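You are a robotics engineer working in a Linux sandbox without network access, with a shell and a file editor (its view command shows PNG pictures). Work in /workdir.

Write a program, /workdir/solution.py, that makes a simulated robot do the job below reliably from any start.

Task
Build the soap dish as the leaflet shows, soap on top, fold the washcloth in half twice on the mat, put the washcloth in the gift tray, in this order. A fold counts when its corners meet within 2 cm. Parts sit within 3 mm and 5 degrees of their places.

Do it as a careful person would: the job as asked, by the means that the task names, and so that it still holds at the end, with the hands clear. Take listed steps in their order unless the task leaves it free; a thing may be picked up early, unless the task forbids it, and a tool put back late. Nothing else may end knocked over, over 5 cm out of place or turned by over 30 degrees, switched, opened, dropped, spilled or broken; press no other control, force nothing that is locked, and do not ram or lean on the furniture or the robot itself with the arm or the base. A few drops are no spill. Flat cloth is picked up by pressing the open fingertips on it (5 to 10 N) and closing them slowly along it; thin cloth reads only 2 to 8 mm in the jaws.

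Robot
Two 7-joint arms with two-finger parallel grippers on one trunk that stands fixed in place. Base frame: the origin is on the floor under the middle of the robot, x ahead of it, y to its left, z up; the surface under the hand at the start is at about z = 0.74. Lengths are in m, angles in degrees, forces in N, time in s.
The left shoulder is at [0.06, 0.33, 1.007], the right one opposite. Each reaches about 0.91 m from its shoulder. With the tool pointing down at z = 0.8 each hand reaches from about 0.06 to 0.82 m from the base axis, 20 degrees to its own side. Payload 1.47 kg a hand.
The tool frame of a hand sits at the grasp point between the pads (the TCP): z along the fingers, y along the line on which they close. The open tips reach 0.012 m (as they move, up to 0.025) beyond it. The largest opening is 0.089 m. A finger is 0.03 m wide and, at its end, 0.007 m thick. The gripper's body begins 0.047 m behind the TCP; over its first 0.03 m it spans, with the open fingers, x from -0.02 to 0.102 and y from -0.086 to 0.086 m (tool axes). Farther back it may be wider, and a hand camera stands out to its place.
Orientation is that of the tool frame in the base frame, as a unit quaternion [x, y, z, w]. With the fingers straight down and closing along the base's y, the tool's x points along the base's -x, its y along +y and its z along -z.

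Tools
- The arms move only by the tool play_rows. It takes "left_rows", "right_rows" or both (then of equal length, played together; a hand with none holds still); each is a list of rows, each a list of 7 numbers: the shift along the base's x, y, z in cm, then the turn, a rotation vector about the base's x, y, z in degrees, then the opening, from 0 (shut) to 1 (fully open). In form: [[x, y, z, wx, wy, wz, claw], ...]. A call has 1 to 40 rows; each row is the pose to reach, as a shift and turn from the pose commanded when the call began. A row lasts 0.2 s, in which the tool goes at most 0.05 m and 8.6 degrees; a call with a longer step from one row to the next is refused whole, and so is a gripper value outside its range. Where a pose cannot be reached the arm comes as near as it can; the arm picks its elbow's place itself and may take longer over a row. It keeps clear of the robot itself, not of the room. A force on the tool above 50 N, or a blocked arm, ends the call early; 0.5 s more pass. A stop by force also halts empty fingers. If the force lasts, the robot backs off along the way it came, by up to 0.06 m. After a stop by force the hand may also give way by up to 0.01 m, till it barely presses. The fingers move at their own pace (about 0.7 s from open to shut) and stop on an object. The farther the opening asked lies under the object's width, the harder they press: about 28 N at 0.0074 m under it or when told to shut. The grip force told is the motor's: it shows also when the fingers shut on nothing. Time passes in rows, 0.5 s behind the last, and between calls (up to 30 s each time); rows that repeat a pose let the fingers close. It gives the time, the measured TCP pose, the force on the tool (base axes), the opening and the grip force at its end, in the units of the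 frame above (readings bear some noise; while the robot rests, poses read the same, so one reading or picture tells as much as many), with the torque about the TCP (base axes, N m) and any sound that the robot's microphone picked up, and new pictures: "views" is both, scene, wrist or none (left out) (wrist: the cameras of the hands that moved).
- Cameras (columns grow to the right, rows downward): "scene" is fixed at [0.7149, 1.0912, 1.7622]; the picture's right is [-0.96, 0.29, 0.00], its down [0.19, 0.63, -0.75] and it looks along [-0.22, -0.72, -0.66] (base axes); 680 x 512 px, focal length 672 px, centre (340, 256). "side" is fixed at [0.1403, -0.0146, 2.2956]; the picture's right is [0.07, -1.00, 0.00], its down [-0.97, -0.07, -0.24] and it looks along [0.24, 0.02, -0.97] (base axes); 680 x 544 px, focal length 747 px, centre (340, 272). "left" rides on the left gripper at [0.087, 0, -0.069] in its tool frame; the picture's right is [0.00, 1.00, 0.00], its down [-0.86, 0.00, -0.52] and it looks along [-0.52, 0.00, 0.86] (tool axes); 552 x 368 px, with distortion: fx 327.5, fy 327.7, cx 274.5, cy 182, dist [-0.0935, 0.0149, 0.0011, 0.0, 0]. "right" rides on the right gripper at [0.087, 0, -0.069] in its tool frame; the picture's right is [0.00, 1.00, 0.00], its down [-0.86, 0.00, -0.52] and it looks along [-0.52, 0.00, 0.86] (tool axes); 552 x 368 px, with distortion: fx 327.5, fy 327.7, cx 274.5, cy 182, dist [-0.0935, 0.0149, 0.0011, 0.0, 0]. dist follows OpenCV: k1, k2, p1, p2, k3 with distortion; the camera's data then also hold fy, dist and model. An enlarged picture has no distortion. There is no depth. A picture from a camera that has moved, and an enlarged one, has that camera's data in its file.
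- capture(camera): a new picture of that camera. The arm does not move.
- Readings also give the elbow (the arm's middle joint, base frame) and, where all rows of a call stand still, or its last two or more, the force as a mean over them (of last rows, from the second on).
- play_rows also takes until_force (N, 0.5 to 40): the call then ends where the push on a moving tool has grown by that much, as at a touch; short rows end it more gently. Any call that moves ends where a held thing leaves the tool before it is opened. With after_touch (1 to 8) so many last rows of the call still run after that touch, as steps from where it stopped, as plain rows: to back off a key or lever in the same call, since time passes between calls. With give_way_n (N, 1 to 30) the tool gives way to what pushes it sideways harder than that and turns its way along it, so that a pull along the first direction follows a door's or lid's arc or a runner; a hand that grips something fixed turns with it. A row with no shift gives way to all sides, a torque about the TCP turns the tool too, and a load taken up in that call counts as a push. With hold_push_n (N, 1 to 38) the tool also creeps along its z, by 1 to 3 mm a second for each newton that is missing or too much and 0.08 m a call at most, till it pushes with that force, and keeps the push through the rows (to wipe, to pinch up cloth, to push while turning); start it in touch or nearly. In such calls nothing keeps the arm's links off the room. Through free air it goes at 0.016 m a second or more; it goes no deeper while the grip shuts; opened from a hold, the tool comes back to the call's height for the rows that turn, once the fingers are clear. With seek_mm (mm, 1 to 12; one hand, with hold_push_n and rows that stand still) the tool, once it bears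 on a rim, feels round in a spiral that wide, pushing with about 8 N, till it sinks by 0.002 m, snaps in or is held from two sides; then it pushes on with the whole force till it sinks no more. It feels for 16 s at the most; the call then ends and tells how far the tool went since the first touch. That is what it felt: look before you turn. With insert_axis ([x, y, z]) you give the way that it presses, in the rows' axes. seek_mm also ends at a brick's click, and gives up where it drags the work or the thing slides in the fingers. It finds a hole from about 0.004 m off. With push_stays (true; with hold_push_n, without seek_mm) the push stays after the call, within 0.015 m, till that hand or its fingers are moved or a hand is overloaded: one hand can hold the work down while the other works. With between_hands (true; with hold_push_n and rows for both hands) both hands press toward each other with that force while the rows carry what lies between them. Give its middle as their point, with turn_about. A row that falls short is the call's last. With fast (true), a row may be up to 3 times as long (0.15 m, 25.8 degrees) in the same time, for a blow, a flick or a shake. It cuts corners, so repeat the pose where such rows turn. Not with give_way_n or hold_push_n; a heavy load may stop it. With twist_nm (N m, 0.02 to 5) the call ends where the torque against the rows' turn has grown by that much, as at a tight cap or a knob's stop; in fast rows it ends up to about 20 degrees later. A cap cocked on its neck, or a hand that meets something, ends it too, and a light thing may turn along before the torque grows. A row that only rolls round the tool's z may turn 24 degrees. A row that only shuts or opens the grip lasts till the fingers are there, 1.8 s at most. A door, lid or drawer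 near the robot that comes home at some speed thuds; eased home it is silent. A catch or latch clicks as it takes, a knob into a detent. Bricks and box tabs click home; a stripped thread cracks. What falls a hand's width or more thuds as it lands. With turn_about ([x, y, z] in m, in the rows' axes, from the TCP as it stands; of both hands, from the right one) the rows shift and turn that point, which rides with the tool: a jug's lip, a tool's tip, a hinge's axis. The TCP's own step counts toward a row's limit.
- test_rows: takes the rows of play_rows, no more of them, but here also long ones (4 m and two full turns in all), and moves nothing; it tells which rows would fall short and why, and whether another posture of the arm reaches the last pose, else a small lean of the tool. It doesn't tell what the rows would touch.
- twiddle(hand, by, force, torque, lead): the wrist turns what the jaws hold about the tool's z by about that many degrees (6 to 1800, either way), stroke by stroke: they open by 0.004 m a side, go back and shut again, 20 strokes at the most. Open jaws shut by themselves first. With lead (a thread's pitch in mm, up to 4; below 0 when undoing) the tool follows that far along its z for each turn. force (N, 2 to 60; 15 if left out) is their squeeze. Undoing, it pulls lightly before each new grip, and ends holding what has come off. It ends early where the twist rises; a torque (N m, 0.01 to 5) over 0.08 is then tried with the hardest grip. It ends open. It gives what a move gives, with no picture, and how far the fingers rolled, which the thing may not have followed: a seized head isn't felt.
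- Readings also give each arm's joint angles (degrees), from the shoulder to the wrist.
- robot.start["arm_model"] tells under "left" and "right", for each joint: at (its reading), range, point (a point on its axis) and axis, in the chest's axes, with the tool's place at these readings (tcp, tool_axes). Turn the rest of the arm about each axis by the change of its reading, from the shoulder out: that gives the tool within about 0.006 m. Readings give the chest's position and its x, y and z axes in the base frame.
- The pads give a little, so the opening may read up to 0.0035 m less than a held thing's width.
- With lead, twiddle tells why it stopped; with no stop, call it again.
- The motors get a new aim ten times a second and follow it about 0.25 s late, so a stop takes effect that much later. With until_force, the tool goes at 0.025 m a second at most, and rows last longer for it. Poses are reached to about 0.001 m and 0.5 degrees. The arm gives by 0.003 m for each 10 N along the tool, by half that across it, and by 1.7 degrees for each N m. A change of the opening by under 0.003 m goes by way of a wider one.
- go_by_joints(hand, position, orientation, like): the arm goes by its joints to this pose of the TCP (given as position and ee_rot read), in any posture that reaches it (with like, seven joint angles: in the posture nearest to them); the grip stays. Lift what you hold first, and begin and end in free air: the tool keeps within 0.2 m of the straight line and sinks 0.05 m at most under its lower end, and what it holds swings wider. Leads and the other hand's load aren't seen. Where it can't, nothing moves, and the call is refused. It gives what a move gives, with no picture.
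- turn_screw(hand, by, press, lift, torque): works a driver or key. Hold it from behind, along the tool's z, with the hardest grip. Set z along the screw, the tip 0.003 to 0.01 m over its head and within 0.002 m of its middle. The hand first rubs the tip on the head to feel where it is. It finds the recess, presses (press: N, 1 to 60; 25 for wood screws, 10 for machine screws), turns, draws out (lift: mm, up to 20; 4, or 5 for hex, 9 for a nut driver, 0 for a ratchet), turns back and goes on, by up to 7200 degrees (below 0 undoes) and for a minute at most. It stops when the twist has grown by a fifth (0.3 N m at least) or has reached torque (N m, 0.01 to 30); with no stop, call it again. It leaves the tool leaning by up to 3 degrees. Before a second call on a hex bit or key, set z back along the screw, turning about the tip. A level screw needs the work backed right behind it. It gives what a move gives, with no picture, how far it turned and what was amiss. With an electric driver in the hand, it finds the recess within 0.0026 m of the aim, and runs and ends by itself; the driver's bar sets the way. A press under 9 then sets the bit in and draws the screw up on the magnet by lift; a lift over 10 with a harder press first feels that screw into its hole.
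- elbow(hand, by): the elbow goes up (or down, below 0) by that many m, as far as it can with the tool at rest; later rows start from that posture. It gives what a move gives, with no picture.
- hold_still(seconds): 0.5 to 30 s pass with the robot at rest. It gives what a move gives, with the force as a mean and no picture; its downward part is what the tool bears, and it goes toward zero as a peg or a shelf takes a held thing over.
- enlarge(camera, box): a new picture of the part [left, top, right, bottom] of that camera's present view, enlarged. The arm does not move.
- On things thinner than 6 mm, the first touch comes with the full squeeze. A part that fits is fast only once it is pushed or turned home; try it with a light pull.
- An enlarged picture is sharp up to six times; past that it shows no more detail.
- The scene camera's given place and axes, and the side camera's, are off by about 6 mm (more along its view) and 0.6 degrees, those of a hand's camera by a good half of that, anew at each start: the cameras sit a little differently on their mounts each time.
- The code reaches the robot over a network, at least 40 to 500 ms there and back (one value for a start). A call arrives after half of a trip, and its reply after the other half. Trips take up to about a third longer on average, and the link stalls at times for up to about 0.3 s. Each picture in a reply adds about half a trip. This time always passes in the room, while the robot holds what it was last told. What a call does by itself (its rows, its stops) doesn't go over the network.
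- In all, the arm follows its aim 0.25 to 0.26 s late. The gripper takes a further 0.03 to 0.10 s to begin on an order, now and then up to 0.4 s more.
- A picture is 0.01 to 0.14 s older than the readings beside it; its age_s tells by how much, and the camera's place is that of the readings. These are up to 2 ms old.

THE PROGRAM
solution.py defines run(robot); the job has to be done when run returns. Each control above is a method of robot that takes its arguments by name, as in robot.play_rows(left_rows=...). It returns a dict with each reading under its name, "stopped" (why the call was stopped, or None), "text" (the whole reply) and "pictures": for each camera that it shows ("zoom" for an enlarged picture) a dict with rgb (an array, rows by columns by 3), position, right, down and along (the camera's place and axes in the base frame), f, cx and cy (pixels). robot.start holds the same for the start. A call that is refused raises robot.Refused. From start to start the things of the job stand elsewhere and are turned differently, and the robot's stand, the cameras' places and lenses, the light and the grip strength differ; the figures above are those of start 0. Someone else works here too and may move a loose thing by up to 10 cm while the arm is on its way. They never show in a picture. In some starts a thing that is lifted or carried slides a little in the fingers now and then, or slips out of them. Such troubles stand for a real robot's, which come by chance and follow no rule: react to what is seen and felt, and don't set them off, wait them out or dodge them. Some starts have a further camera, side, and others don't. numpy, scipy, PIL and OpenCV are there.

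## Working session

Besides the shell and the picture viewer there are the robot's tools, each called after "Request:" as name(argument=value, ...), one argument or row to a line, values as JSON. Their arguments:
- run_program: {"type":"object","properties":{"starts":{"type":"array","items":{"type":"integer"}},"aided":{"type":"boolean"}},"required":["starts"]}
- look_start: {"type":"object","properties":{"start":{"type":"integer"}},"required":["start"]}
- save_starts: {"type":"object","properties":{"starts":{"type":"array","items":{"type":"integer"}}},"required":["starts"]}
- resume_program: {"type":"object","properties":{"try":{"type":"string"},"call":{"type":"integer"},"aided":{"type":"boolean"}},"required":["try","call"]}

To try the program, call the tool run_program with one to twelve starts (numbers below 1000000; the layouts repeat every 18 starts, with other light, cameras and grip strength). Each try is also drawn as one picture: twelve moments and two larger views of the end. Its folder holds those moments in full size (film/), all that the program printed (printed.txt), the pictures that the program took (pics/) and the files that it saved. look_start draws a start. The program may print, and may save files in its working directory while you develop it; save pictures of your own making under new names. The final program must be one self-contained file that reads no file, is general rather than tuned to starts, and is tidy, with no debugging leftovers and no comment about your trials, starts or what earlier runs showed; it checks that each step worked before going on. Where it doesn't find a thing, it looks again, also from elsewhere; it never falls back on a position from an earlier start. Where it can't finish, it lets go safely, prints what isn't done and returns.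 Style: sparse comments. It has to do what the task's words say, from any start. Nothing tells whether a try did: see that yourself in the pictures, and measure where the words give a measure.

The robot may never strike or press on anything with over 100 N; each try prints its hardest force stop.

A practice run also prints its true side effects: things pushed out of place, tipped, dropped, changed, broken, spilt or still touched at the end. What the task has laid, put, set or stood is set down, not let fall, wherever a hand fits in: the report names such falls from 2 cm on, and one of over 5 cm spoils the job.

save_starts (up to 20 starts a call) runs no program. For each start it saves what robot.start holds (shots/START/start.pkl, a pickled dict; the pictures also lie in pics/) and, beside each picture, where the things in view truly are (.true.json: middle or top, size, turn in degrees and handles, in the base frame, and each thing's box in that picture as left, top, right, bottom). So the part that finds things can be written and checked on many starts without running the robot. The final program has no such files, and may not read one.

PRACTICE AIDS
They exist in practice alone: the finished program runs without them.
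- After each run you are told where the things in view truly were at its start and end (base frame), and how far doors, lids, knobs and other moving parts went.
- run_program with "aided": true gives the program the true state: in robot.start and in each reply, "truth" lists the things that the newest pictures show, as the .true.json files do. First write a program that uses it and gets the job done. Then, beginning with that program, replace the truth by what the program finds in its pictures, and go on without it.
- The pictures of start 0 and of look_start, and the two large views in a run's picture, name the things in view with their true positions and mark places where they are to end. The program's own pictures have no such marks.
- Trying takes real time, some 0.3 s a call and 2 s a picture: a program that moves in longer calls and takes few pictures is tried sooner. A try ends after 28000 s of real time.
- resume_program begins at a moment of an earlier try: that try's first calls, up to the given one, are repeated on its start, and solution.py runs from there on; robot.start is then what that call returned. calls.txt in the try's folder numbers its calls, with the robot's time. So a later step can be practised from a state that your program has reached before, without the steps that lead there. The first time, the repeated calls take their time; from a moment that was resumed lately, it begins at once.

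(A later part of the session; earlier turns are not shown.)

```bash
cd /workdir && cat src/50_dish.py
```

```text
# ---------------------------------------------------------------- the soap dish

CARRY_Z = 0.781
MAX_TROUBLES = 4
PITCHES = (0, -8, 8, -16, 16, -22, 22, -30, -38)
SLAT_GRIP, TIPPED_GRIP, SOAP_GRIP = 0.0085, 0.007, 0.02


def grip_pose(spot, yaw, pitch, depth, width=None):
    """Fingertips that deep under the spot, pitched in their own plane."""
    pose = Pose(spot.p - UP * (depth - 0.011 * abs(math.sin(math.radians(pitch)))), yaw, tuple(heading(yaw) * pitch), width)
    return pose.shifted(-0.025 * pose.axes[:, 2])


def held_ends(size):
    """The edges of a held box that the hand's camera sees: near top, near foot, far top."""
    edges = rim(rectangle(grown(size, -0.0003)), -0.0003, 0.001)
    near, far = (edges[(edges[:, 3] * side > 0.5) & (np.abs(edges[:, 1]) < size[1] / 2 - 0.002)] for side in (-1, 1))
    return near, near * [1, 1, 1, -1, 1, 1] - [0, 0, size[2] - 0.0006, 0, 0, 0], far


@dataclass
class Load:
    """A box in the fingers: the middle of its top face and its axes, in the tool's frame."""
    size: tuple
    p: np.ndarray
    axes: np.ndarray

    @staticmethod
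    def taken(size, spot, pose):
        p = (spot.p - pose.p) @ pose.axes
        return Load(size, p * [1, 0, 1], pose.axes.T @ Spot(spot.p, pose.yaw).frame[1])

    def frame(self, pose):
        return pose.p + pose.axes @ self.p, pose.axes @ self.axes

    def spot(self, pose):
        p, axes = self.frame(pose)
        return Spot(p, bearing(axes[:, 0]))

    def pose_at(self, spot, roll=0):
        axes = spot.frame[1] @ Rotation.from_euler("x", roll, degrees=True).as_matrix() @ self.axes.T
        return Pose.of(spot.p - axes @ self.p, Rotation.from_matrix(axes))

    def slid(self, x=0.0, y=0.0, z=0.0, pitch=0.0):
        return Load(self.size, self.p + self.axes @ [x, y, z], self.axes @ Rotation.from_euler("y", pitch, degrees=True).as_matrix())

    def seen(self, view, pose, xs, zs, pitches, ends=3):
        """The likeliest of these slides in the fingers, going by the box's ends in the picture."""
        slides = np.array(list(itertools.product(xs, zs, pitches)))
        merit = -0.06 * np.linalg.norm(slides / [0.001, 0.001, 1.0], axis=1)
        turns = Rotation.from_euler("y", slides[:, 2:], degrees=True).as_matrix()
        origin, axes = self.frame(pose)
        for edge in held_ends(self.size)[:ends]:
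            points = origin + (np.einsum("nij,mj->nmi", turns, edge[:, :3]) + slides[:, None, [0, 0, 1]] * [1, 0, 1]) @ axes.T
            pixels = view.project(points)
            below, above = (view.sample(view.log, pixels + [0, step]) for step in (1, -1))
            merit += np.sqrt(np.minimum(np.linalg.norm(np.median(below - above, axis=1), axis=-1) / 0.3, 2))
        x, z, pitch = slides[merit.argmax()]
        note("held", ends, round(x * 1000, 1), round(z * 1000, 1), pitch, round(merit.max(), 2), "prior", self.p * 1000)  # DEV
        return self.slid(x, 0, z, pitch), merit.max()

    def as_taken(self, view, pose):
        load, merit = self.seen(view, pose, np.linspace(-0.005, 0.005, 41), (0, 0.001, 0.002, 0.003), range(-5, 6))
        return load if merit > 2.2 else None

    def sunk(self, view, pose):
        return self.seen(view, pose, (0,), (0, -0.003, -0.0045, -0.006, -0.0075), (0,), ends=2)[0]


class DishBuilder(Workplace):
    def __init__(self, robot):
        super().__init__(robot)
        self.dish = None
        self.filled = set()
        self.covered = self.doubtful = False
        self.held = {}
        self.slats = []
        self.cloth_points = np.zeros((0, 2))

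    def pocket(self, k):
        return Spot(self.dish.point(POCKETS[k], 0, SLAT[2] - POCKET_DEPTH), self.dish.yaw + 90)

    def soap_place(self):
        return Spot(self.dish.point(0, 0, SLAT[2] - POCKET_DEPTH + SOAP[2]), self.dish.yaw)

    def floor_under(self, xy):
        if self.tray.outside(xy, TRAY) < 0:
            return self.dish.p[2] - DISH[2]
        return float(np.interp(self.mat.outside(xy, MAT), [-0.02, 0.02], [MAT_Z, TABLE_Z]))

    def refit_dish(self, view, span=0.004, hidden_by=()):
        boxes = [(self.pocket(k), SLAT) for k in self.filled]
        tops = [rim(rectangle(SLAT[1::-1], (POCKETS[k], 0)), SLAT[2] - POCKET_DEPTH, 0.004) for k in self.filled]
        shape = in_sight(view, np.concatenate([in_sight(view, DISH_RIM, self.dish, boxes), *tops]), self.dish, hidden_by)
        dish = refine(view, shape, self.dish, span, span * 400, 1e-5)
        note("dish", dish)  # DEV
        if dish.score < (0.3 if dist(dish.p, self.dish.p) < 0.002 else 0.45):
            self.doubtful = True
            raise Failed("the dish is not where it was")
        self.dish = dish

    def slat_in(self, view, k):
        """Whether a slat lies in that pocket, as far as the picture shows."""
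        pocket = self.pocket(k)
        slat, _ = fit_spot([view], SLAT_RIM, pocket, reaches=(3, 2))
        top, *gaps = np.median(view.sample(view.log[..., 1], view.project(
            [[pocket.point(x, y) for x in np.linspace(-0.04, 0.04, 21)] for y in (0, -0.011, 0.011)])), axis=1)
        gap = min(gaps)
        off = max(dist(slat.point(x), pocket.point(x)) for x in (-0.044, 0.044))
        note("slat_in", k, round(slat.score, 2), round(off * 1000, 1), round(float(top - gap), 2))  # DEV
        return slat.score > 0.55 and off < 0.002 and top > gap + 0.12

    def inspect_dish(self):
        """Looks from both ends of the dish, so that a slat that sits too high shows."""
        seen = []
        for end in (0.08, -0.08):
            view = self.look("right", self.dish.p, 0.27, aside=end * heading(self.dish.yaw))
            self.refit_dish(view, 0.015)
            seen.append({k for k in range(len(POCKETS)) if self.slat_in(view, k)})
        self.filled = seen[0] & seen[1]

    def locate_dish(self, views=()):
        self.locate_tray(views)
        self.doubtful = False
        guess = dish_in(self.tray)
        if self.dish:
            self.dish = replace(guess, p=at(guess.p, self.dish.p[2]), yaw=self.dish.yaw + wrap(guess.yaw - self.dish.yaw, 180))
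            if not self.covered:
                self.inspect_dish()
        else:
            self.dish = self.calibrate("right", self.round_views("right", guess, 0.865), DISH_RIM, guess, 0.008, 0.022)
            if not self.dish:
                raise Failed("the dish is not in its compartment")

    def note_slats(self, view):
        """Replaces what was known of the slats and the cloth by what this view shows."""
        found = find_slats(view, self.mat, self.tray, self.mat.p, (0.3, 0.62), 0.0025)
        ends = [np.array([s.point(0.05), s.point(-0.05)]) for s in self.slats]
        self.slats = [s for s, e in zip(self.slats, ends) if not view.sees(e, 12).all()]
        for slat in found:
            same = [s for s in self.slats if s.outside(slat.p, SLAT) < 0.008]
            if all(slat.score > s.score for s in same):
                self.slats = [s for s in self.slats if all(s is not q for q in same)] + [slat]
        plan = Plan(view, self.mat.p, (0.4, 0.62), 0.755, 0.005)
        old = self.cloth_points[~view.sees(np.c_[self.cloth_points, np.full(len(self.cloth_points), plan.z)])]
        self.cloth_points = np.r_[old, plan.points[(plan.green > 0.5) & (plan.points[..., 0] > self.mat.p[0] - 0.2)][:, :2]]

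    def locate_slats(self):
        self.slats = []
        for hand, offset in (("left", (-0.02, 0.33)), ("right", (-0.02, -0.05)), ("left", (-0.08, 0.15)), ("left", (0.1, 0.42)), ("right", (0, -0.35))):
            self.note_slats(self.look(hand, self.mat.point(*offset), 0.48))
            if sum(s.score > 0.75 for s in self.slats) >= len(POCKETS) - len(self.filled):
                break
        note("slats", self.slats)  # DEV

    def grips(self, hand, spot, depth, pitch):
        poses = (grip_pose(spot, spot.yaw + flip, pitch, depth) for flip in (0, 180))
        return [p for p in poses if self.feasible(hand, p) and self.feasible(hand, p.level(CRUISE))]

    def least_pitch(self, hand, spot, depth):
        return next((abs(pitch) for pitch in PITCHES if self.grips(hand, spot, depth, pitch)), 99)

    def plan_carry(self, hand, spot, target, depth, most=99):
        """Poses to take a thing up and to set it down, with the same pitch of the hand and the least turning."""
        for pitch in (pitch for pitch in PITCHES if abs(pitch) <= most):
            pairs = list(itertools.product(self.grips(hand, spot, depth, pitch), self.grips(hand, target, depth, pitch)))
            if pairs:
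                return min(pairs, key=lambda pair: abs(wrist_turn(hand, pair[0]) - wrist_turn(hand, pair[1]))
                           + 0.3 * sum(abs(wrist_turn(hand, p) - 180) for p in pair))
        return None

    def sight(self, hand, slat, grasp, depth):
        """Hovers over a slat until it lies where the hand expects it; gives its place, the grasp and the view."""
        pitch = float(np.dot(grasp.lean, heading(grasp.yaw)))
        for _ in range(4):
            view = self.look_from(hand, grasp.raised(0.065, width=0.07))
            found = self.find_slat(view, slat)
            note("sight", slat, found)  # DEV
            if not found:
                break
            steady = dist(found.p, slat.p) < 0.015 and abs(wrap(found.yaw - slat.yaw, 180)) < 12
            slat = found
            grasp = grip_pose(slat, grasp.yaw + wrap(slat.yaw - grasp.yaw, 180), pitch, depth)
            if not self.feasible(hand, grasp):
                break
            if steady:
                return replace(slat, yaw=grasp.yaw), grasp, view
        raise Failed("a slat is not where it was")

    def take(self, hand, spot, size, grasp, width, leeway=0.003):
        self.move(hand, grasp.raised(0.035, width=width), grasp.raised(0.02))
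        if self.lower(hand, grasp, step=0.005) and self.pose(hand).p[2] > grasp.p[2] + leeway:
            raise Failed("something is in the fingers' way")
        self.settle(hand, grasp.level(max(grasp.p[2], self.pose(hand).p[2] - 0.001)), 0.001, 2)
        self.move(hand, *[replace(self.aim[hand], width=w) for w in (size[1] + 0.008, size[1] + 0.002, size[1] - 0.004, 0, 0)], views="wrist")
        note("took", self.opening(hand))  # DEV
        if abs(self.opening(hand) - size[1] + 0.0005) > leeway:
            raise Failed("the grip missed")
        return Load.taken(size, spot, self.pose(hand))

    def holds(self, hand, load):
        self.held[hand] = load
        if self.opening(hand) < load.size[1] - 0.004:
            del self.held[hand]
            self.doubtful = self.doubtful or self.tray.outside(self.pose(hand).p, TRAY) < 0.06
            raise Failed("a part slipped out of the fingers")

    def carry(self, hand, load, goal, **options):
        """Carries the load low over the table to that pose."""
        self.raise_elbow(hand)
        now = self.aim[hand]
        way = np.linspace(now.p[:2], goal.p[:2], 30)
        over_cloth = len(self.cloth_points) and np.linalg.norm(way[:, None] - self.cloth_points, axis=-1).min() < 0.045
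        below = now.p[2] - load.frame(now)[0][2] + load.size[2]
        z = max(below + (0.803 if over_cloth else CARRY_Z), goal.p[2])
        for path, more in (([now.level(z, width=None), goal.level(z)], {"step": 0.035}), ([goal, goal], {"step": 0.01, **options})):
            reply = self.move(hand, *path, **more)
            self.holds(hand, load)
            if reply["stopped"] or not self.arrived(hand, path[-1], 0.015):
                note("carry", reply["stopped"], self.pose(hand), path[-1], self.last[hand + "_joint angles"])  # DEV
                raise Failed("the arm was held up while carrying")
        return reply

    def release(self, hand, load):
        self.held.pop(hand, None)
        self.grip({hand: load.size[1] + 0.0055}, rows=2)
        self.move(hand, self.aim[hand].raised(0.05), step=0.015)

    def set_down(self, hand, load, spot):
        goal = load.pose_at(spot)
        self.carry(hand, load, goal.raised(0.012))
        self.lower(hand, goal.raised(-0.006), 5, 0.003)
        self.release(hand, load)

    def free_spots(self):
        """Places for a slat on the mat, clear of other things, the handiest first."""
        for x, y, yaw in itertools.product((-0.11, -0.06, 0, 0.05), (0, 0.05, 0.1, -0.05, 0.13, -0.1), (90, 45, 135, 0)):
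            spot = Spot(self.mat.point(x, y, SLAT[2]), yaw, size=SLAT)
            line = np.array([spot.point(t) for t in np.linspace(-0.044, 0.044, 7)])
            if (self.tray.outside(line, TRAY).min() > 0.045 and all(s.outside(line, SLAT).min() > 0.04 for s in self.slats)
                    and (spot.outside(self.cloth_points, SLAT) > 0.04).all()):
                yield spot

    def find_slat(self, view, near):
        """The slat nearest to that place, upright or tipped on its side."""
        found = [s for s in find_slats(view, self.mat, self.tray, near.p, 0.1, 0.0015) if dist(s.p, near.p) < 0.05]
        if not found:
            return None
        rough = min(found, key=lambda s: dist(s.p, near.p) - 0.03 * s.score)
        floor = self.floor_under(rough.p)
        upright, tipped = (replace(refine(view, shape, replace(rough, p=at(rough.p, floor + size[2])), 0.007, 6, 0.0003), size=size)
                           for shape, size in ((SLAT_RIM, SLAT), (TIPPED_RIM, TIPPED_SLAT)))
        note("upright/tipped", rough, upright, tipped)  # DEV
        slat = tipped if tipped.score > upright.score + 0.05 else upright
        return slat if slat.score > 0.4 else None

    def take_slat(self, hand, slat, grasp):
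        pads = np.array([slat.point(x + slat.local(grasp.p)[0], y * slat.size[1]) for x in (-0.015, 0, 0.015) for y in (-0.5, 0.5)])
        room = min([s.outside(pads, SLAT).min() for s in self.slats] + [abs(self.tray.outside(pads, TRAY)).min()])
        load = self.take(hand, slat, slat.size, grasp, slat.size[1] + float(np.clip(room - 0.007, 0.007, 0.024)))
        load = load.as_taken(self.view(hand, self.last), self.pose(hand))
        if not load:
            raise Failed("a slat lies badly in the fingers")
        return load

    def uncover(self, hand, slat, grasp, view):
        """Draws a slat out by its bare end if the cloth is in the fingers' way; gives its new place."""
        xs = np.arange(-0.044, 0.045, 0.004)
        cloth = view.sample(view.green, view.project([[slat.point(x, y, -0.004) for x in xs] for y in np.linspace(-0.018, 0.018, 7)])) > 0.5
        if not (cloth[3].any() or cloth[:, np.abs(xs) < 0.021].any()):
            return None
        bare, way = max((0.004 * cloth.any(0)[::-way].argmax(), way) for way in (1, -1))
        note("uncover", bare, way)  # DEV
        out = at(heading(slat.yaw) * way, 0)
        load = self.take(hand, slat, slat.size, grasp.shifted(out * min(0.064 - bare, 0.048)), slat.size[1] + 0.012)
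        self.move(hand, self.aim[hand].raised(0.002), self.aim[hand].shifted(out * (0.105 - bare) + UP * 0.002), step=0.012)
        self.release(hand, load)
        return replace(slat, p=slat.p + out * (0.105 - bare))

    def stand_up(self, hand, slat, grasp):
        """Passes a tipped slat by its ends to the other hand, which is at a right angle; gives that hand's load."""
        grasp = grasp.shifted(at(heading(grasp.yaw) * -0.022, 0))
        load = self.take_slat(hand, slat, grasp)
        taker, middle = other(hand), Spot(np.array([0.5, np.clip(self.mat.p[1], -0.1, 0.05), 0.808]), 180)
        self.carry(hand, load, load.pose_at(middle))
        self.move(hand, load.pose_at(middle, SIDE[hand] * 45), step=0.02)
        self.holds(hand, load)
        top, axes = load.frame(self.pose(hand))
        centre = top - axes[:, 2] * TIPPED_SLAT[2] / 2
        axes = axes @ Rotation.from_euler("x", -SIDE[hand] * 90, degrees=True).as_matrix()
        passed = Load.taken(SLAT, Spot(np.zeros(3), 180), grip_pose(Spot(np.array([-0.023, 0, 0]), 180), 180, 0, SLAT_GRIP))
        tool = axes @ passed.axes.T
        meet = replace(Pose.of(centre + axes[:, 2] * SLAT[2] / 2 - tool @ passed.p, Rotation.from_matrix(tool)), width=0.03)
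        self.travel_all({taker: meet.shifted(-0.06 * tool[:, 2])})
        if self.lower(taker, meet):
            raise Failed("the hands met badly")
        self.settle(taker, meet, 0.0007, 2)
        self.move(taker, *[replace(self.aim[taker], width=w) for w in (0.02, 0.014, 0.008, 0, 0)])
        self.holds(taker, passed)
        self.held.pop(hand)
        self.grip({hand: 0.03}, rows=2)
        self.move(hand, self.aim[hand].shifted(-0.07 * self.aim[hand].axes[:, 2]), step=0.015)
        self.travel_all({hand: self.parking(hand)})
        self.move(taker, passed.pose_at(middle), step=0.02)
        return taker, passed

    def pass_on(self, hand, load, pocket):
        """Sets the slat down where the right hand can take it on to its pocket."""
        for spot in self.free_spots():
            if self.plan_carry("right", spot, pocket, SLAT_GRIP, self.least_pitch("right", pocket, SLAT_GRIP)):
                ways = [way for way in (spot, replace(spot, yaw=spot.yaw + 180)) if self.feasible(hand, load.pose_at(way))]
                if ways:
                    self.set_down(hand, load, min(ways, key=lambda way: abs(wrist_turn(hand, load.pose_at(way)) - 180)))
                    return spot
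        raise Failed("there is no room to pass a slat on")

    def fetch(self, slat, pocket):
        """Gets the slat into the right hand, by way of the mat where need be; gives the load and its heading."""
        for _ in range(6):
            plan = slat.size == SLAT and self.plan_carry("right", slat, pocket, SLAT_GRIP, self.least_pitch("right", pocket, SLAT_GRIP))
            depth = SLAT_GRIP if slat.size == SLAT else TIPPED_GRIP
            hand = "right" if plan else min(HANDS, key=lambda h: self.least_pitch(h, slat, depth) + dist(slat.p, SHOULDER[h]))
            grasps = plan or self.plan_carry(hand, slat, slat, depth)
            if not grasps:
                raise Failed("a slat is out of reach")
            size, (slat, grasp, view) = slat.size, self.sight(hand, slat, grasps[0], depth)
            drawn = self.uncover(hand, slat, grasp, view)
            if drawn or slat.size != size:
                slat = drawn or slat
                continue
            if plan:
                return self.take_slat(hand, slat, grasp), plan[1].yaw
            hand, load = (hand, self.take_slat(hand, slat, grasp)) if size == SLAT else self.stand_up(hand, slat, grasp)
            slat = self.pass_on(hand, load, pocket)
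        raise Failed("a slat does not get to the right hand")

    def insert(self, hand, goal):
        """Lowers the slat; where it bears on the rim, rubs it round lightly. Tells whether it is home."""
        for gap in (0.006, 0.004):
            self.close_in(hand, goal.raised(POCKET_DEPTH + gap))
        self.lower(hand, self.aim[hand].raised(-POCKET_DEPTH - 0.008), 4, 0.0015)
        note("touch", np.round((self.pose(hand).p - goal.p) * 1000, 1), self.force(hand))  # DEV
        for radius in (0.0014, 0.0026):
            if not 0.0028 < self.pose(hand).p[2] - goal.p[2] < POCKET_DEPTH + 0.005:
                break
            start, turns = self.aim[hand], np.sqrt(np.linspace(0.02, 1, 24))
            spiral = [start.shifted(at(heading(720 * t) * radius * t, 0)) for t in turns]
            self.move(hand, *spiral, start, start, hold_push_n=2.5, insert_axis=[0, 0, -1])
            note("rub", np.round((self.pose(hand).p - goal.p) * 1000, 1), self.force(hand))  # DEV
        return self.pose(hand).p[2] - goal.p[2] < 0.0042

    def seat(self, k, taken, yaw):
        hand, load = "right", taken

        def place():
            return replace(self.pocket(k), yaw=yaw + wrap(self.pocket(k).yaw - yaw, 180))

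        for _ in range(2):
            view = self.view(hand, self.carry(hand, load, load.pose_at(place()).raised(POCKET_DEPTH + 0.01), views="wrist"))
            load = taken.sunk(view, self.pose(hand))
            self.refit_dish(view, hidden_by=[(load.spot(self.pose(hand)), load.size)])
            home = self.insert(hand, load.pose_at(place()))
            self.holds(hand, load)
            if home:
                break
        else:
            self.doubtful = True
            raise Failed("a slat does not go into its pocket")
        self.release(hand, load)
        aside = at(heading(self.dish.yaw) * -0.06 * np.sign(POCKETS[k]), 0.035)
        self.filled.add(k)
        view = self.view(hand, self.move(hand, *[self.aim[hand].shifted(aside, width=0.07)] * 2, views="wrist"))
        self.refit_dish(view)
        if not self.slat_in(view, k):
            self.doubtful = True
            raise Failed("a slat does not sit in its pocket")

    def clear_stray(self):
        """Takes a slat that lies loose in the tray back to the mat."""
        hand, seated = "right", [self.pocket(k) for k in self.filled]
        stray = max((find_stray(self.look(hand, self.tray.point(x), 0.3), self.tray, seated) for x in (DISH_BAY, BIG_BAY)), key=lambda s: s.score)
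        note("stray", stray)  # DEV
        if stray.score < 0.85:
            return
        views = [self.look(hand, stray.p, 0.22, aside=aside * perp(heading(stray.yaw))) for aside in (0.04, -0.04)]
        stray = measure_stray(views, stray)
        note("stray", stray, stray.size)  # DEV
        grasps = self.plan_carry(hand, stray, stray, TIPPED_GRIP)
        if grasps:
            self.doubtful = True
            self.travel({hand: grasps[0].raised(0.065, width=0.03)})
            self.take(hand, stray, stray.size, grasps[0], stray.size[1] + 0.009, leeway=0.006)
            load = Load.taken(SLAT if self.opening(hand) < 0.0145 else TIPPED_SLAT, stray, self.pose(hand))
            self.pass_on(hand, load, self.pocket(0))

    def add_slat(self):
        missing = [k for k in range(len(POCKETS)) if k not in self.filled]
        k = max(missing, key=lambda k: self.pocket(k).p @ unit(self.dish.p - SHOULDER["left"]))
        if not self.slats:
            self.locate_slats()
            if len(self.slats) < len(missing):
                self.clear_stray()
                if self.doubtful:
                    return
        if not self.slats:
            self.doubtful = True
            raise Failed("a slat is nowhere to be seen")
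        likely = sorted(self.slats, key=lambda s: -s.score)[:len(missing)]
        slat = min(likely, key=lambda s: dist(s.p, self.dish.p) - min(s.score, 0.9) + (s.outside(self.cloth_points, SLAT) < 0.005).any())
        self.slats = [s for s in self.slats if s is not slat]
        self.seat(k, *self.fetch(slat, self.pocket(k)))

    def soap_error(self):
        """The soap on the slats, and how far it lies from its place, where 1 is too far."""
        view = self.look("right", self.dish.p, 0.24)
        soap = find_soap(view, self.dish.p, 0.11, self.soap_place().p[2])
        if not soap or self.dish.outside(soap.p, DISH) > 0:
            return None, None
        self.refit_dish(view, 0.01, [(soap, SOAP)])
        note("soap", soap, self.dish.local(soap.p) * 1000, wrap(soap.yaw - self.dish.yaw, 180))  # DEV
        return soap, max(dist(soap.p, self.dish.p) / 0.0018, abs(wrap(soap.yaw - self.dish.yaw, 180)) / 3)

    def locate_soap(self):
        for target in (self.tray.point(BIG_BAY), self.tray.p, *(self.mat.point(x, y) for y in (-0.4, -0.2, 0) for x in (-0.1, 0.1))):
            for _ in range(3):
                soap = find_soap(self.look("right", target, 0.25), target, 0.15, self.floor_under(target) + SOAP[2])
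                if not soap:
                    break
                if dist(soap.p, target) < 0.025:
                    return soap
                target = soap.p
        raise Failed("the soap is nowhere to be seen")

    def add_soap(self, soap):
        hand, plan = "right", self.plan_carry("right", soap, self.soap_place(), SOAP_GRIP)
        if not plan:
            raise Failed("the soap is out of reach")
        self.travel({hand: plan[0].raised(0.065, width=0.072)})
        load = self.take(hand, soap, SOAP, plan[0], 0.072)

        def goal():
            return load.pose_at(replace(self.soap_place(), yaw=plan[1].yaw + wrap(self.dish.yaw - plan[1].yaw, 180)))

        view = self.view(hand, self.carry(hand, load, goal().raised(0.012), views="wrist"))
        self.refit_dish(view, hidden_by=[(load.spot(self.pose(hand)), load.size)])
        for gap in (0.008, 0.006):
            self.close_in(hand, goal().raised(gap))
        self.lower(hand, self.aim[hand].raised(-0.011), 4, 0.002)
        self.held.pop(hand)
        self.grip({hand: 0.06}, rows=2)
        self.move(hand, self.aim[hand].raised(0.003, width=0.07), self.aim[hand].raised(0.06, width=0.07), step=0.02)

    def put_back(self, hand):
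        """Sets what the hand holds down in a safe place."""
        load = self.held[hand]
        if load.size == SOAP:
            self.set_down(hand, load, Spot(at(self.tray.point(BIG_BAY), self.floor_under(self.tray.p) + SOAP[2]), self.aim[hand].yaw))
        else:
            self.pass_on(hand, load, self.pocket(0))

    def let_go(self, hand):
        """Frees the hand without dropping anything, and takes it up."""
        try:
            if hand in self.held:
                self.put_back(hand)
        except Failed:
            if self.held.pop(hand, None):
                self.doubtful = True
                self.lower(hand, self.aim[hand].level(0.765), 5)
        self.grip({hand: max(self.width[hand], min(self.opening(hand) + 0.008, MAX_OPEN))})
        self.move(hand, self.aim[hand].level(max(self.aim[hand].p[2], CRUISE)))

    def build_step(self):
        """Does the next thing that the dish needs; tells whether it is finished."""
        if self.doubtful:
            self.locate_dish()
            self.slats = []
        if len(self.filled) < len(POCKETS):
            self.add_slat()
            return False
        if not self.covered:
            self.inspect_dish()
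            self.covered = len(self.filled) == len(POCKETS)
            if self.covered:
                self.add_soap(self.locate_soap())
            return False
        soap, error = self.soap_error()
        if not soap:
            self.covered = False
        elif error > 1:
            self.add_soap(soap)
        return bool(soap and error <= 1)

    def build_dish(self):
        views = self.locate_mat()
        self.calibrate_left(views["left"])
        self.locate_dish(views["left"] + views["right"])
        troubles = 0
        for _ in range(24):
            try:
                if self.build_step():
                    return
            except Failed as trouble:
                note("TROUBLE", trouble)  # DEV
                for hand in HANDS:
                    self.let_go(hand)
                self.slats, troubles = [], troubles + 1
                if troubles > MAX_TROUBLES:
                    raise
        raise Failed("the dish does not come out right")
```

```bash
cd /workdir && cat exp/dev.py exp/c1.py exp/c2.py exp/c3.py; cat w/queue.txt w/variants.txt; tail -5 w/results.txt; cat w/ed.py w/t16.py w/t22.py w/lib.py
```

```text
import time, pickle
T0=time.time(); _log=open('log.txt','a'); JOB=[None]; TRUTH={}
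def _f(x):
    if isinstance(x,Spot): return f"<{x.p[0]*1000:.1f},{x.p[1]*1000:.1f},{x.p[2]*1000:.1f} y{x.yaw:.1f} s{x.score:.2f}>"
    if isinstance(x,Pose): return f"P<{x.p[0]*1000:.1f},{x.p[1]*1000:.1f},{x.p[2]*1000:.1f} y{x.yaw:.1f} l{x.lean[0]:.1f},{x.lean[1]:.1f}>"
    if isinstance(x,(list,tuple)): return '['+' '.join(map(_f,x))+']'
    if isinstance(x,dict): return '{'+' '.join(f'{k}:{_f(v)}' for k,v in x.items())+'}'
    if isinstance(x,np.ndarray): return _f(x.tolist())
    if isinstance(x,(float,np.floating)): return f'{x:.4g}'
    return str(x)
NC=[0]
def note(*a):
    j=JOB[0]
    _log.write(f"#{NC[0]} t{j.last['time_s'] if j else 0:.0f} "+' '.join(map(_f,a))+'\n'); _log.flush()
_call=Arms.call
def _dcall(self,name,**k):
    JOB[0]=self; r=_call(self,name,**k); NC[0]+=1
    if r.get('pictures'):
        pickle.dump({k:v for k,v in r.items() if k!='pictures'}|{'mount':dict(getattr(self,'mount',{})),'cast':dict(getattr(self,'cast',{}))},open(f'r{NC[0]:03d}.pkl','wb'))
        for t in r.get('truth',[]): TRUTH[t['name']]=t
    if r.get('stopped') and 'as much as was asked' not in r['stopped']: note('STOP',r['stopped'])
    if r.get('sound') or 'thud' in r['text'] or 'heard' in r['text']: note('SOUND',[l for l in r['text'].split('\n') if 'thud' in l or 'heard' in l or 'sound' in l])
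    return r
Arms.call=_dcall
def save_state(j,name='state.pkl'):
    pickle.dump({k:(vars(v) if isinstance(v,Spot) else v) for k,v in vars(j).items() if k in('mount','cast','mat','tray','dish')},open(name,'wb'))
def load_state(j,name):
    for k,v in pickle.load(open(name,'rb')).items(): setattr(j,k,Spot(**v) if k in('mat','tray','dish') else v)
import os
START=int(os.path.basename(os.getcwd()).split('start')[1]) if 'start' in os.path.basename(os.getcwd()) else 0
VARIANT=dict(side=1,inset=0.055,depth=0.021,draw=0.012,rise=0.012)
try: VARIANT.update(eval(open('/workdir/w/variants.txt').read()).get(START,{}))
except Exception: pass
def layers():
    c=np.array(TRUTH['washcloth']['own_corners']); return c
def cloth_truth():
    t=TRUTH.get('washcloth')
    if not t: return ''
    c=np.array(t['own_corners']); d=lambda i,j: int(round(1000*dist(c[i],c[j])))
    return f"\n   TRUE {np.round(c*1000).astype(int).tolist()} open {t['lies_open']} top {t['top_z']} d01 {d(0,1)} d23 {d(2,3)} d02 {d(0,2)} d13 {d(1,3)} d03 {d(0,3)} d12 {d(1,2)}"
ORDER=[]
def in_tool(j,hand):
    if not ORDER: return ''
    P=j.pose(hand); return np.round((layers()[ORDER]-P.p)@P.axes*1000).astype(int).tolist()
def order_layers(place,side):
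    c=layers(); v=place.local(c)[:,1]*side; stay=sorted(np.argsort(v)[2:],key=lambda i:c[i,2]); go=sorted(np.argsort(v)[:2],key=lambda i:-c[i,2]); ORDER[:]=stay+go
def abcd(e,side):
    c=layers()[ORDER]; q=c[:,:2]-c[0,:2]
    return f"ABCD{ORDER and list(map(int,ORDER))} along {np.round(q@e*1000).astype(int).tolist()} across {np.round(q@perp(e)*1000*side).astype(int).tolist()} z {np.round(c[:,2]*1000-740).astype(int).tolist()} xy {max(dist(a,b) for a in c for b in c)*1000:.0f} top {TRUTH['washcloth']['top_z']}"
def cloth_stage(j):
    note('VARIANT',VARIANT)
    sq=j.unfold(); note('FLAT')
    place,side=j.folding_place()
    j.first_fold(sq,place); o=j.look_at_cloth(0.749,0.42); order_layers(place,side); e=heading(place.yaw+90*side); note('FOLD1',abcd(e,side))
    j.second_fold(j.four_corners(o,place.yaw),side); o=j.look_at_cloth(0.756,0.32); note('FOLD2',abcd(e,side))
    j.lay_in_tray(j.four_corners(o,place.yaw),side); o=j.look_at_cloth(0.758,0.32); note('IN TRAY',abcd(heading(bearing(layers().mean(0)[:2]-o.centre)-45*side),side))
def guarded(f):
    try: f()
    except Failed as e: note('FAILED',e)
    except Exception:
        import traceback; note('CRASH',traceback.format_exc())
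def run(robot):
    j=ClothFolder(robot)
    def f():
        j.build_dish(); note('DISH DONE'); save_state(j); cloth_stage(j)
    guarded(f)
def run(robot):
    j=ClothFolder(robot); JOB[0]=j
    load_state(j,'/workdir/runs/028_start6/state.pkl')
    try: cloth_stage(j)
    except Failed as e: note('FAILED',e)
    except Exception:
        import traceback; note('CRASH',traceback.format_exc())
def variant():
    L=open('/workdir/w/queue.txt').read().strip().split('\n'); open('/workdir/w/queue.txt','w').write('\n'.join(L[1:]))
    res('==',L[0]); return eval(L[0])
def res(*a):
    note(*a); open('/workdir/w/results.txt','a').write(os.path.basename(os.getcwd())[:3]+' '+' '.join(map(_f,a))+'\n')
def scoop(edge,out,yaw,depth,rise,gap,most,spans):
    def pose(span):
        a=min(math.degrees(math.asin(min(rise/(span+0.007),1))),most)
        return astride(edge+at(-out*depth,(span+0.007)*math.sin(math.radians(a))),out,span,-a,yaw)
    return [pose(s) for s in spans]
def load_share(j,h):
    P=j.pose(h); return round(float(j.force(h)[2]),1), round(float((np.array(j.last[h+'_ft_torque'])@P.axes)[0]),3)
def run(robot):
    j=ClothFolder(robot); JOB[0]=j; V=variant()
    load_state(j,'/workdir/runs/031_start5/state.pkl')
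    for t in robot.start['truth']: TRUTH[t['name']]=t
    ORDER[:]=[2,1,0,3]; side=-1; h='right'
    def f():
        c=layers(); k=c[:,:2].mean(0); out=heading(V.get('out',180)); d=V['d']
        if V.get('out',180)==180: edge=k+np.array([0,V.get('inset',.02)]); yaw=90
        elif V['out']==270: edge=k+np.array([V.get('inset',.02),0]); yaw=180
        else: edge=k; yaw=135
        w0=d+0.012
        path=scoop(at(edge,j.floor_under(edge)),out,yaw,d,V.get('rise',.0135),0.012,V.get('most',32),np.linspace(w0,0.0005,13))
        j.travel({h:path[0].raised(0.08)})
        j.move(h,path[0].raised(0.025),path[0].raised(0.025),step=0.025); j.settle(h,path[0].raised(0.025),0.0007,2)
        j.lower(h,j.aim[h].raised(-0.035),6)
        off=j.aim[h].p-path[0].p; res('touch',off*1000,load_share(j,h))
        i0=0
        for i in V.get('phases',(2,5,8,12)):
            off=j.aim[h].p-path[i0].p
            j.move(h,*[q.shifted(off*[0,0,1]) for q in path[i0+1:i+1]],turn=8,hold_push_n=V.get('f',10),views='wrist'); i0=i
            res(round(j.opening(h)*1000,1),round(dist(j.pose(h).lean,(0,0))),'dz',round((j.pose(h).p[2]-path[i].p[2])*1000,1),load_share(j,h),in_tool(j,h))
        j.grip({h:0}); a=j.aim[h]
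        j.move(h,a.shifted(at(-out*0.005,0.04)),Pose(a.p+at(-out*0.05,0.17),a.yaw),step=0.025,views='wrist'); res('lift',j.opening(h),in_tool(j,h))
    guarded(f)
dict(d=.028)
dict(d=.045,out=225)
dict(d=.04,most=18,f=18){2:dict(inset=.04),3:dict(inset=.055),4:dict(inset=.075),5:dict(inset=.04),8:dict(inset=.04,side=-1,draw=.016),9:dict(inset=.075,draw=.006),11:dict(inset=.055,depth=.024),14:dict(inset=.055)}
032 43.9 16 dz -0.7 [7.8 0.06] [[21 18 21] [17 19 15] [27 16 7] [16 3 -4]]
032 33.8 19 dz -1.3 [15.1 -0.53] [[21 13 23] [17 14 16] [27 11 4] [15 2 -4]]
032 17.8 23 dz 2.5 [4.9 0.057] [[19 6 21] [17 6 9] [21 3 -2] [14 -6 -4]]
032 11.9 27 dz 7 [6.6 0.107] [[18 4 20] [15 4 8] [20 1 -2] [14 -3 -4]]
032 lift 0.0088 [[18 3 20] [15 3 6] [19 1 -2] [14 -2 -4]]
def sub(p,*pairs):
    p='/workdir/src/'+p if '/' not in p else p
    s=open(p).read()
    for a,b in pairs:
        assert s.count(a)==1,(p,a,s.count(a)); s=s.replace(a,b)
    open(p,'w').write(s)
def cut(p,a,b,new):
    p='/workdir/src/'+p if '/' not in p else p
    s=open(p).read(); i=s.index(a); j=s.index(b,i) if b else len(s); open(p,'w').write(s[:i]+new+s[j:])
exec(open('/workdir/w/lib.py').read())
ims=[]
for a in sys.argv[2:]:
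    run,ns=a.split(':'); S=shots('runs/'+run)
    for n in map(int,ns.split(',')):
        n=min(S,key=lambda m:abs(m-n))
        for f in sorted(glob.glob(f'runs/{run}/pics/{S[n][1]}_*.png')): ims.append(label(cv2.imread(f),f'{run[4:]} {n}'))
sheet(ims,int(sys.argv[1]),1650//int(sys.argv[1]))
"""montage of the overview looks at the cloth: t22.py cols RUN..."""
exec(open('/workdir/w/t21.py').read().split("if __name__")[0])
import re
ims=[]; cols=int(sys.argv[1])
for run in sys.argv[2:]:
    run='runs/'+run; L=open(run+'/log.txt').read(); row=[]
    for m in re.finditer(r'#(\d+) t\d+ cloth \S+ <([-\d.]+),([-\d.]+),([-\d.]+)',L):
        n=int(m[1]); v=shot(run,n); T={t['name']:t for t in v.reply.get('truth',[])}; c=np.array([float(m[i]) for i in (2,3,4)])/1000
        o=Outline.find(v,c,0.3,c[2],Spot(np.array([c[0]-.1,0,0]),0))
        row.append(show(v,o,0.22 if o.area>.03 else .13,T.get('washcloth',{}).get('own_corners'),f'{run.split("start")[1]}#{n}'))
    if len(sys.argv)>3: row=(row+[row[0]*0]*cols)[:cols] if len(row)<=cols else row[:2]+row[2-cols:]
    ims+=row
sheet(ims,cols,1680//cols)
import glob,json,pickle,sys,os
for f in sorted(glob.glob('/workdir/src/*.py')): exec(compile(open(f).read(),f,'exec'))
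note=lambda *a: None
sys.path.insert(0,'/workdir/w')
from mont import mont
def load(png):
    d=json.load(open(png[:-4]+'.json')); d['rgb']=cv2.imread(png)[...,::-1].copy(); return d
def things(s):
    th={}
    for f in sorted(glob.glob(f'/workdir/shots/{s}/pics/*.true.json')):
        for t in json.load(open(f))['things']:
            t=dict(t); t.pop('box',None); th[json.dumps(t)]=t
    out={}
    for t in th.values(): out.setdefault(t['name'],[]).append(t)
    return out
def start(s): return pickle.load(open(f'/workdir/shots/{s}/start.pkl','rb'))
def bgr(a): return np.ascontiguousarray(a[...,::-1])
def rtruth(run):
    th={}
    for f in sorted(glob.glob(run+'/r*.pkl')):
        for t in pickle.load(open(f,'rb'))['truth']:
            t=dict(t); t.pop('box',None); th[json.dumps(t)]=t
    out={}
    for t in th.values(): out.setdefault(t['name'],[]).append(t)
    return out
def views(run,hand,mount=np.zeros(6),width=MAX_OPEN):
    P=[load(f) for f in sorted(glob.glob(f'{run}/pics/*_{hand}.png'))]; c=cast_of(P[1]['rgb'])
    return [View(p,mount,c,width) for p in P]
def draw(v,shape,frame,box=None,scale=3,col=(0,255,0),im=None):
    if im is None: im=cv2.resize(bgr(v.rgb),None,fx=scale,fy=scale,interpolation=cv2.INTER_CUBIC)
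    px=(v.project(frame[0]+shape[:,:3]@frame[1].T)+.5)*scale-.5
    for p in px: cv2.circle(im,(int(p[0]*16),int(p[1]*16)),10,col,-1,cv2.LINE_AA,4)
    if box: 
        lo=np.maximum(px.min(0)-box,0).astype(int); hi=(px.max(0)+box).astype(int); return im[lo[1]:hi[1],lo[0]:hi[0]]
    return im
def sheet(ims,cols,w,out='/workdir/w/a.png',h=None):
    h=h or int(max(i.shape[0]*w/i.shape[1] for i in ims)); cells=[]
    for i in ims:
        k=min(w/i.shape[1],h/i.shape[0]); j=cv2.resize(i,None,fx=k,fy=k,interpolation=cv2.INTER_AREA)[:h,:w]; c=np.zeros((h,w,3),np.uint8); c[:j.shape[0],:j.shape[1]]=j; cells.append(c)
    cells+=[cells[0]*0]*(-len(cells)%cols)
    cv2.imwrite(out,np.vstack([np.hstack(cells[i:i+cols]) for i in range(0,len(cells),cols)]))
def shots(run):
    """call number -> (reply, {hand: View})"""
    idx=sorted({os.path.basename(f).split('_')[0] for f in glob.glob(run+'/pics/*.png')},key=int)[1:]
    R=sorted(glob.glob(run+'/r[0-9][0-9][0-9]*.pkl'),key=lambda f:int(os.path.basename(f)[1:-4]))
    idx=idx[len(idx)-len(R):] if len(idx)>len(R) else idx
    return {int(os.path.basename(f)[1:-4]):(f,i) for f,i in zip(R,idx)}
def shot(run,n,hand=None):
    f,i=shots(run)[n]; r=pickle.load(open(f,'rb'))
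    hand=hand or [h for h in HANDS if os.path.exists(f'{run}/pics/{i}_{h}.png')][0]
    p=load(f'{run}/pics/{i}_{hand}.png'); v=View(p,r['mount'][hand],r['cast'].get(hand,cast_of(p['rgb'])),r[hand+'_grip_width']); v.reply=r; v.hand=hand
    v.pose=Pose.of(r[hand+'_position'],Rotation.from_quat(r[hand+'_ee_rot']))
    return v
def label(im,t):
    im=im.copy(); cv2.putText(im,str(t),(4,18),0,.6,(0,255,255),2); return im
```

```bash
cd /workdir && cat runs/032_start5/log.txt; cat runs/032_start5/calls.txt | tail -22; cat runs/032_start5/printed.txt | tail; ls runs | tail -12
```

```text
#0 t540 == dict(d=.04)
#6 t553 touch [0.05327 0.75 0.79] [3.7 0.11]
#7 t554 43.9 16 dz -0.7 [7.8 0.06] [[21 18 21] [17 19 15] [27 16 7] [16 3 -4]]
#8 t556 33.8 19 dz -1.3 [15.1 -0.53] [[21 13 23] [17 14 16] [27 11 4] [15 2 -4]]
#9 t557 STOP stopped in row 3 (right hand): the force on the tool passed its limit at 70 N (the readings are from after the stop); the commanded pose is now the measured one
#9 t557 17.8 23 dz 2.5 [4.9 0.057] [[19 6 21] [17 6 9] [21 3 -2] [14 -6 -4]]
#10 t558 STOP stopped in row 3 (right hand): the force on the tool passed its limit at 54 N (the readings are from after the stop); the commanded pose is now the measured one
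#10 t558 11.9 27 dz 7 [6.6 0.107] [[18 4 20] [15 4 8] [20 1 -2] [14 -3 -4]]
#12 t562 lift 0.0088 [[18 3 20] [15 3 6] [19 1 -2] [14 -2 -4]]
234 517.2 s play_rows
235 519.0 s play_rows
236 520.5 s play_rows
237 524.4 s play_rows
238 528.1 s play_rows
239 531.0 s play_rows
240 533.7 s play_rows
241 535.0 s elbow
242 537.3 s play_rows
243 540.3 s play_rows
244 543.4 s play_rows
245 546.4 s play_rows
246 548.0 s play_rows
247 549.0 s play_rows
248 550.0 s play_rows
249 552.7 s play_rows
250 554.0 s play_rows
251 555.5 s play_rows
252 557.0 s play_rows
253 558.4 s play_rows
254 560.2 s play_rows
255 562.5 s play_rows
029_start8
029_start9
030_start6
031_start11
031_start14
031_start2
031_start3
031_start4
031_start5
031_start8
031_start9
032_start5
```

```bash
cd /workdir && grep -h -A1 -E "FOLD|IN TRAY|edge touch|edge grasp|laid" runs/031_start{2,5}/log.txt | cut -c1-260 | head -50; grep -n "" w/results.txt | tail -60 | cut -c1-220
```

```text
#196 t454 FOLD1 ABCD[3, 0, 1, 2] along [0, 5, -291, -294] across [0, 2, 3, 1] z [5, 13, 13, 5] xy 299 top 0.756
#197 t457 corner <425.1,-188.9,749.0 y-135.2 s1.00> <424.1,-187.5,749.0 y-136.0 s0.66>
#200 t462 edge touch [0.1981 -0.7426 1.948] [-1 0.2 2.2] [0.08957 -0.04568 -0.03451]
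#201 t466 edge grasp 0.0049 [[-40 -232 -100] [-42 -232 -110] [-28 3 -2] [-29 8 21]]
#205 t479 cloth 0.259 <494.9,46.3,756.0 y-4.2 s0.00> [0.1548 0.1646] [<567.3,-35.6,756.0 y-44.1 s0.90> <574.7,107.0,756.0 y37.7 s0.90> <429.7,134.1,756.0 y128.3 s0.98> <417.6,-31.2,756.0 y-127.6 s0.92>] 
--
#205 t479 FOLD2 ABCD[3, 0, 1, 2] along [0, 5, 27, 12] across [0, 3, -2, -4] z [5, 11, 14, 29] xy 27 top 0.777
#206 t481 elbow left -35.65 [7 -12.7 26.5 140.1 10.3 28.4 -7.3]
--
#212 t495 edge touch [0.1377 0.3217 2.323] [-0.3 -0.9 3.5] [-0.1372 -0.03124 0.0448]
#213 t498 edge grasp 0.0051 [[-19 -9 43] [-18 -12 39] [2 -1 14] [-5 1 10]]
#216 t513 laid [[-52 58 72] [-51 52 63] [2 -1 15] [-5 1 8]]
#219 t520 cloth 0.265 <494.4,-393.1,758.0 y28.4 s0.00> [0.1538 0.1971] [<607.7,-441.4,758.0 y-15.3 s0.80> <558.8,-349.9,758.0 y65.0 s0.60> <537.3,-342.0,758.0 y55.2 s0.09> <398.0,-331.3,758.0 y132.0 s0.89> <481.4,-509.9,758.0 y-100.6 s0.87>] 
--
#219 t520 IN TRAY ABCD[3, 0, 1, 2] along [0, 9, 108, 97] across [0, 2, -11, -10] z [7, 11, 16, 30] xy 109 top 0.802
--
#229 t506 FOLD1 ABCD[2, 1, 0, 3] along [0, -5, -302, -297] across [0, 2, 1, 1] z [5, 16, 13, 5] xy 302 top 0.765
#231 t513 corner <536.3,116.6,749.0 y134.2 s1.00> <536.2,115.2,749.0 y131.5 s0.98>
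#236 t520 edge touch [0.01956 0.005546 2.36] [-0.5 1.2 3.9] [-0.1003 -0.0529 0.02321]
#237 t524 edge grasp 0.0046 [[-39 238 -103] [-41 229 -110] [-36 -8 12] [-30 -12 22]]
#241 t535 elbow right 14.9 [-30.2 24.3 32.3 115.8 31.1 47.7 -22.5]
--
#243 t540 FOLD2 ABCD[2, 1, 0, 3] along [0, -3, 6, -6] across [0, 3, 3, 0] z [5, 12, 16, 29] xy 12 top 0.775
#245 t546 tray <696.1,-390.5,766.0 y117.3 s0.84>
--
#249 t555 edge touch [1.149 1.632 3.38] [-0.4 -0.7 2.1] [0.1054 0.01995 0.0265]
#250 t563 edge grasp 0.0076 [[0 4 26] [-5 2 16] [3 2 0] [-3 -2 3]]
#253 t575 laid [[-16 -70 78] [-6 2 17] [1 1 2] [-3 -2 2]]
#255 t580 cloth 0.267 <689.5,-334.1,758.0 y-68.8 s0.00> [0.1505 0.1828] [<753.3,-242.5,758.0 y51.9 s0.78> <579.4,-298.4,758.0 y154.4 s0.81> <646.6,-432.0,758.0 y-106.3 s0.89>] 
--
#255 t580 IN TRAY ABCD[2, 1, 0, 3] along [0, 81, 91, 85] across [0, 64, 66, 66] z [12, 10, 17, 31] xy 113 top 0.789
1:032 == dict(d=.04)
2:032 touch [0.05327 0.75 0.79] [3.7 0.11]
3:032 43.9 16 dz -0.7 [7.8 0.06] [[21 18 21] [17 19 15] [27 16 7] [16 3 -4]]
4:032 33.8 19 dz -1.3 [15.1 -0.53] [[21 13 23] [17 14 16] [27 11 4] [15 2 -4]]
5:032 17.8 23 dz 2.5 [4.9 0.057] [[19 6 21] [17 6 9] [21 3 -2] [14 -6 -4]]
6:032 11.9 27 dz 7 [6.6 0.107] [[18 4 20] [15 4 8] [20 1 -2] [14 -3 -4]]
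7:032 lift 0.0088 [[18 3 20] [15 3 6] [19 1 -2] [14 -2 -4]]
```

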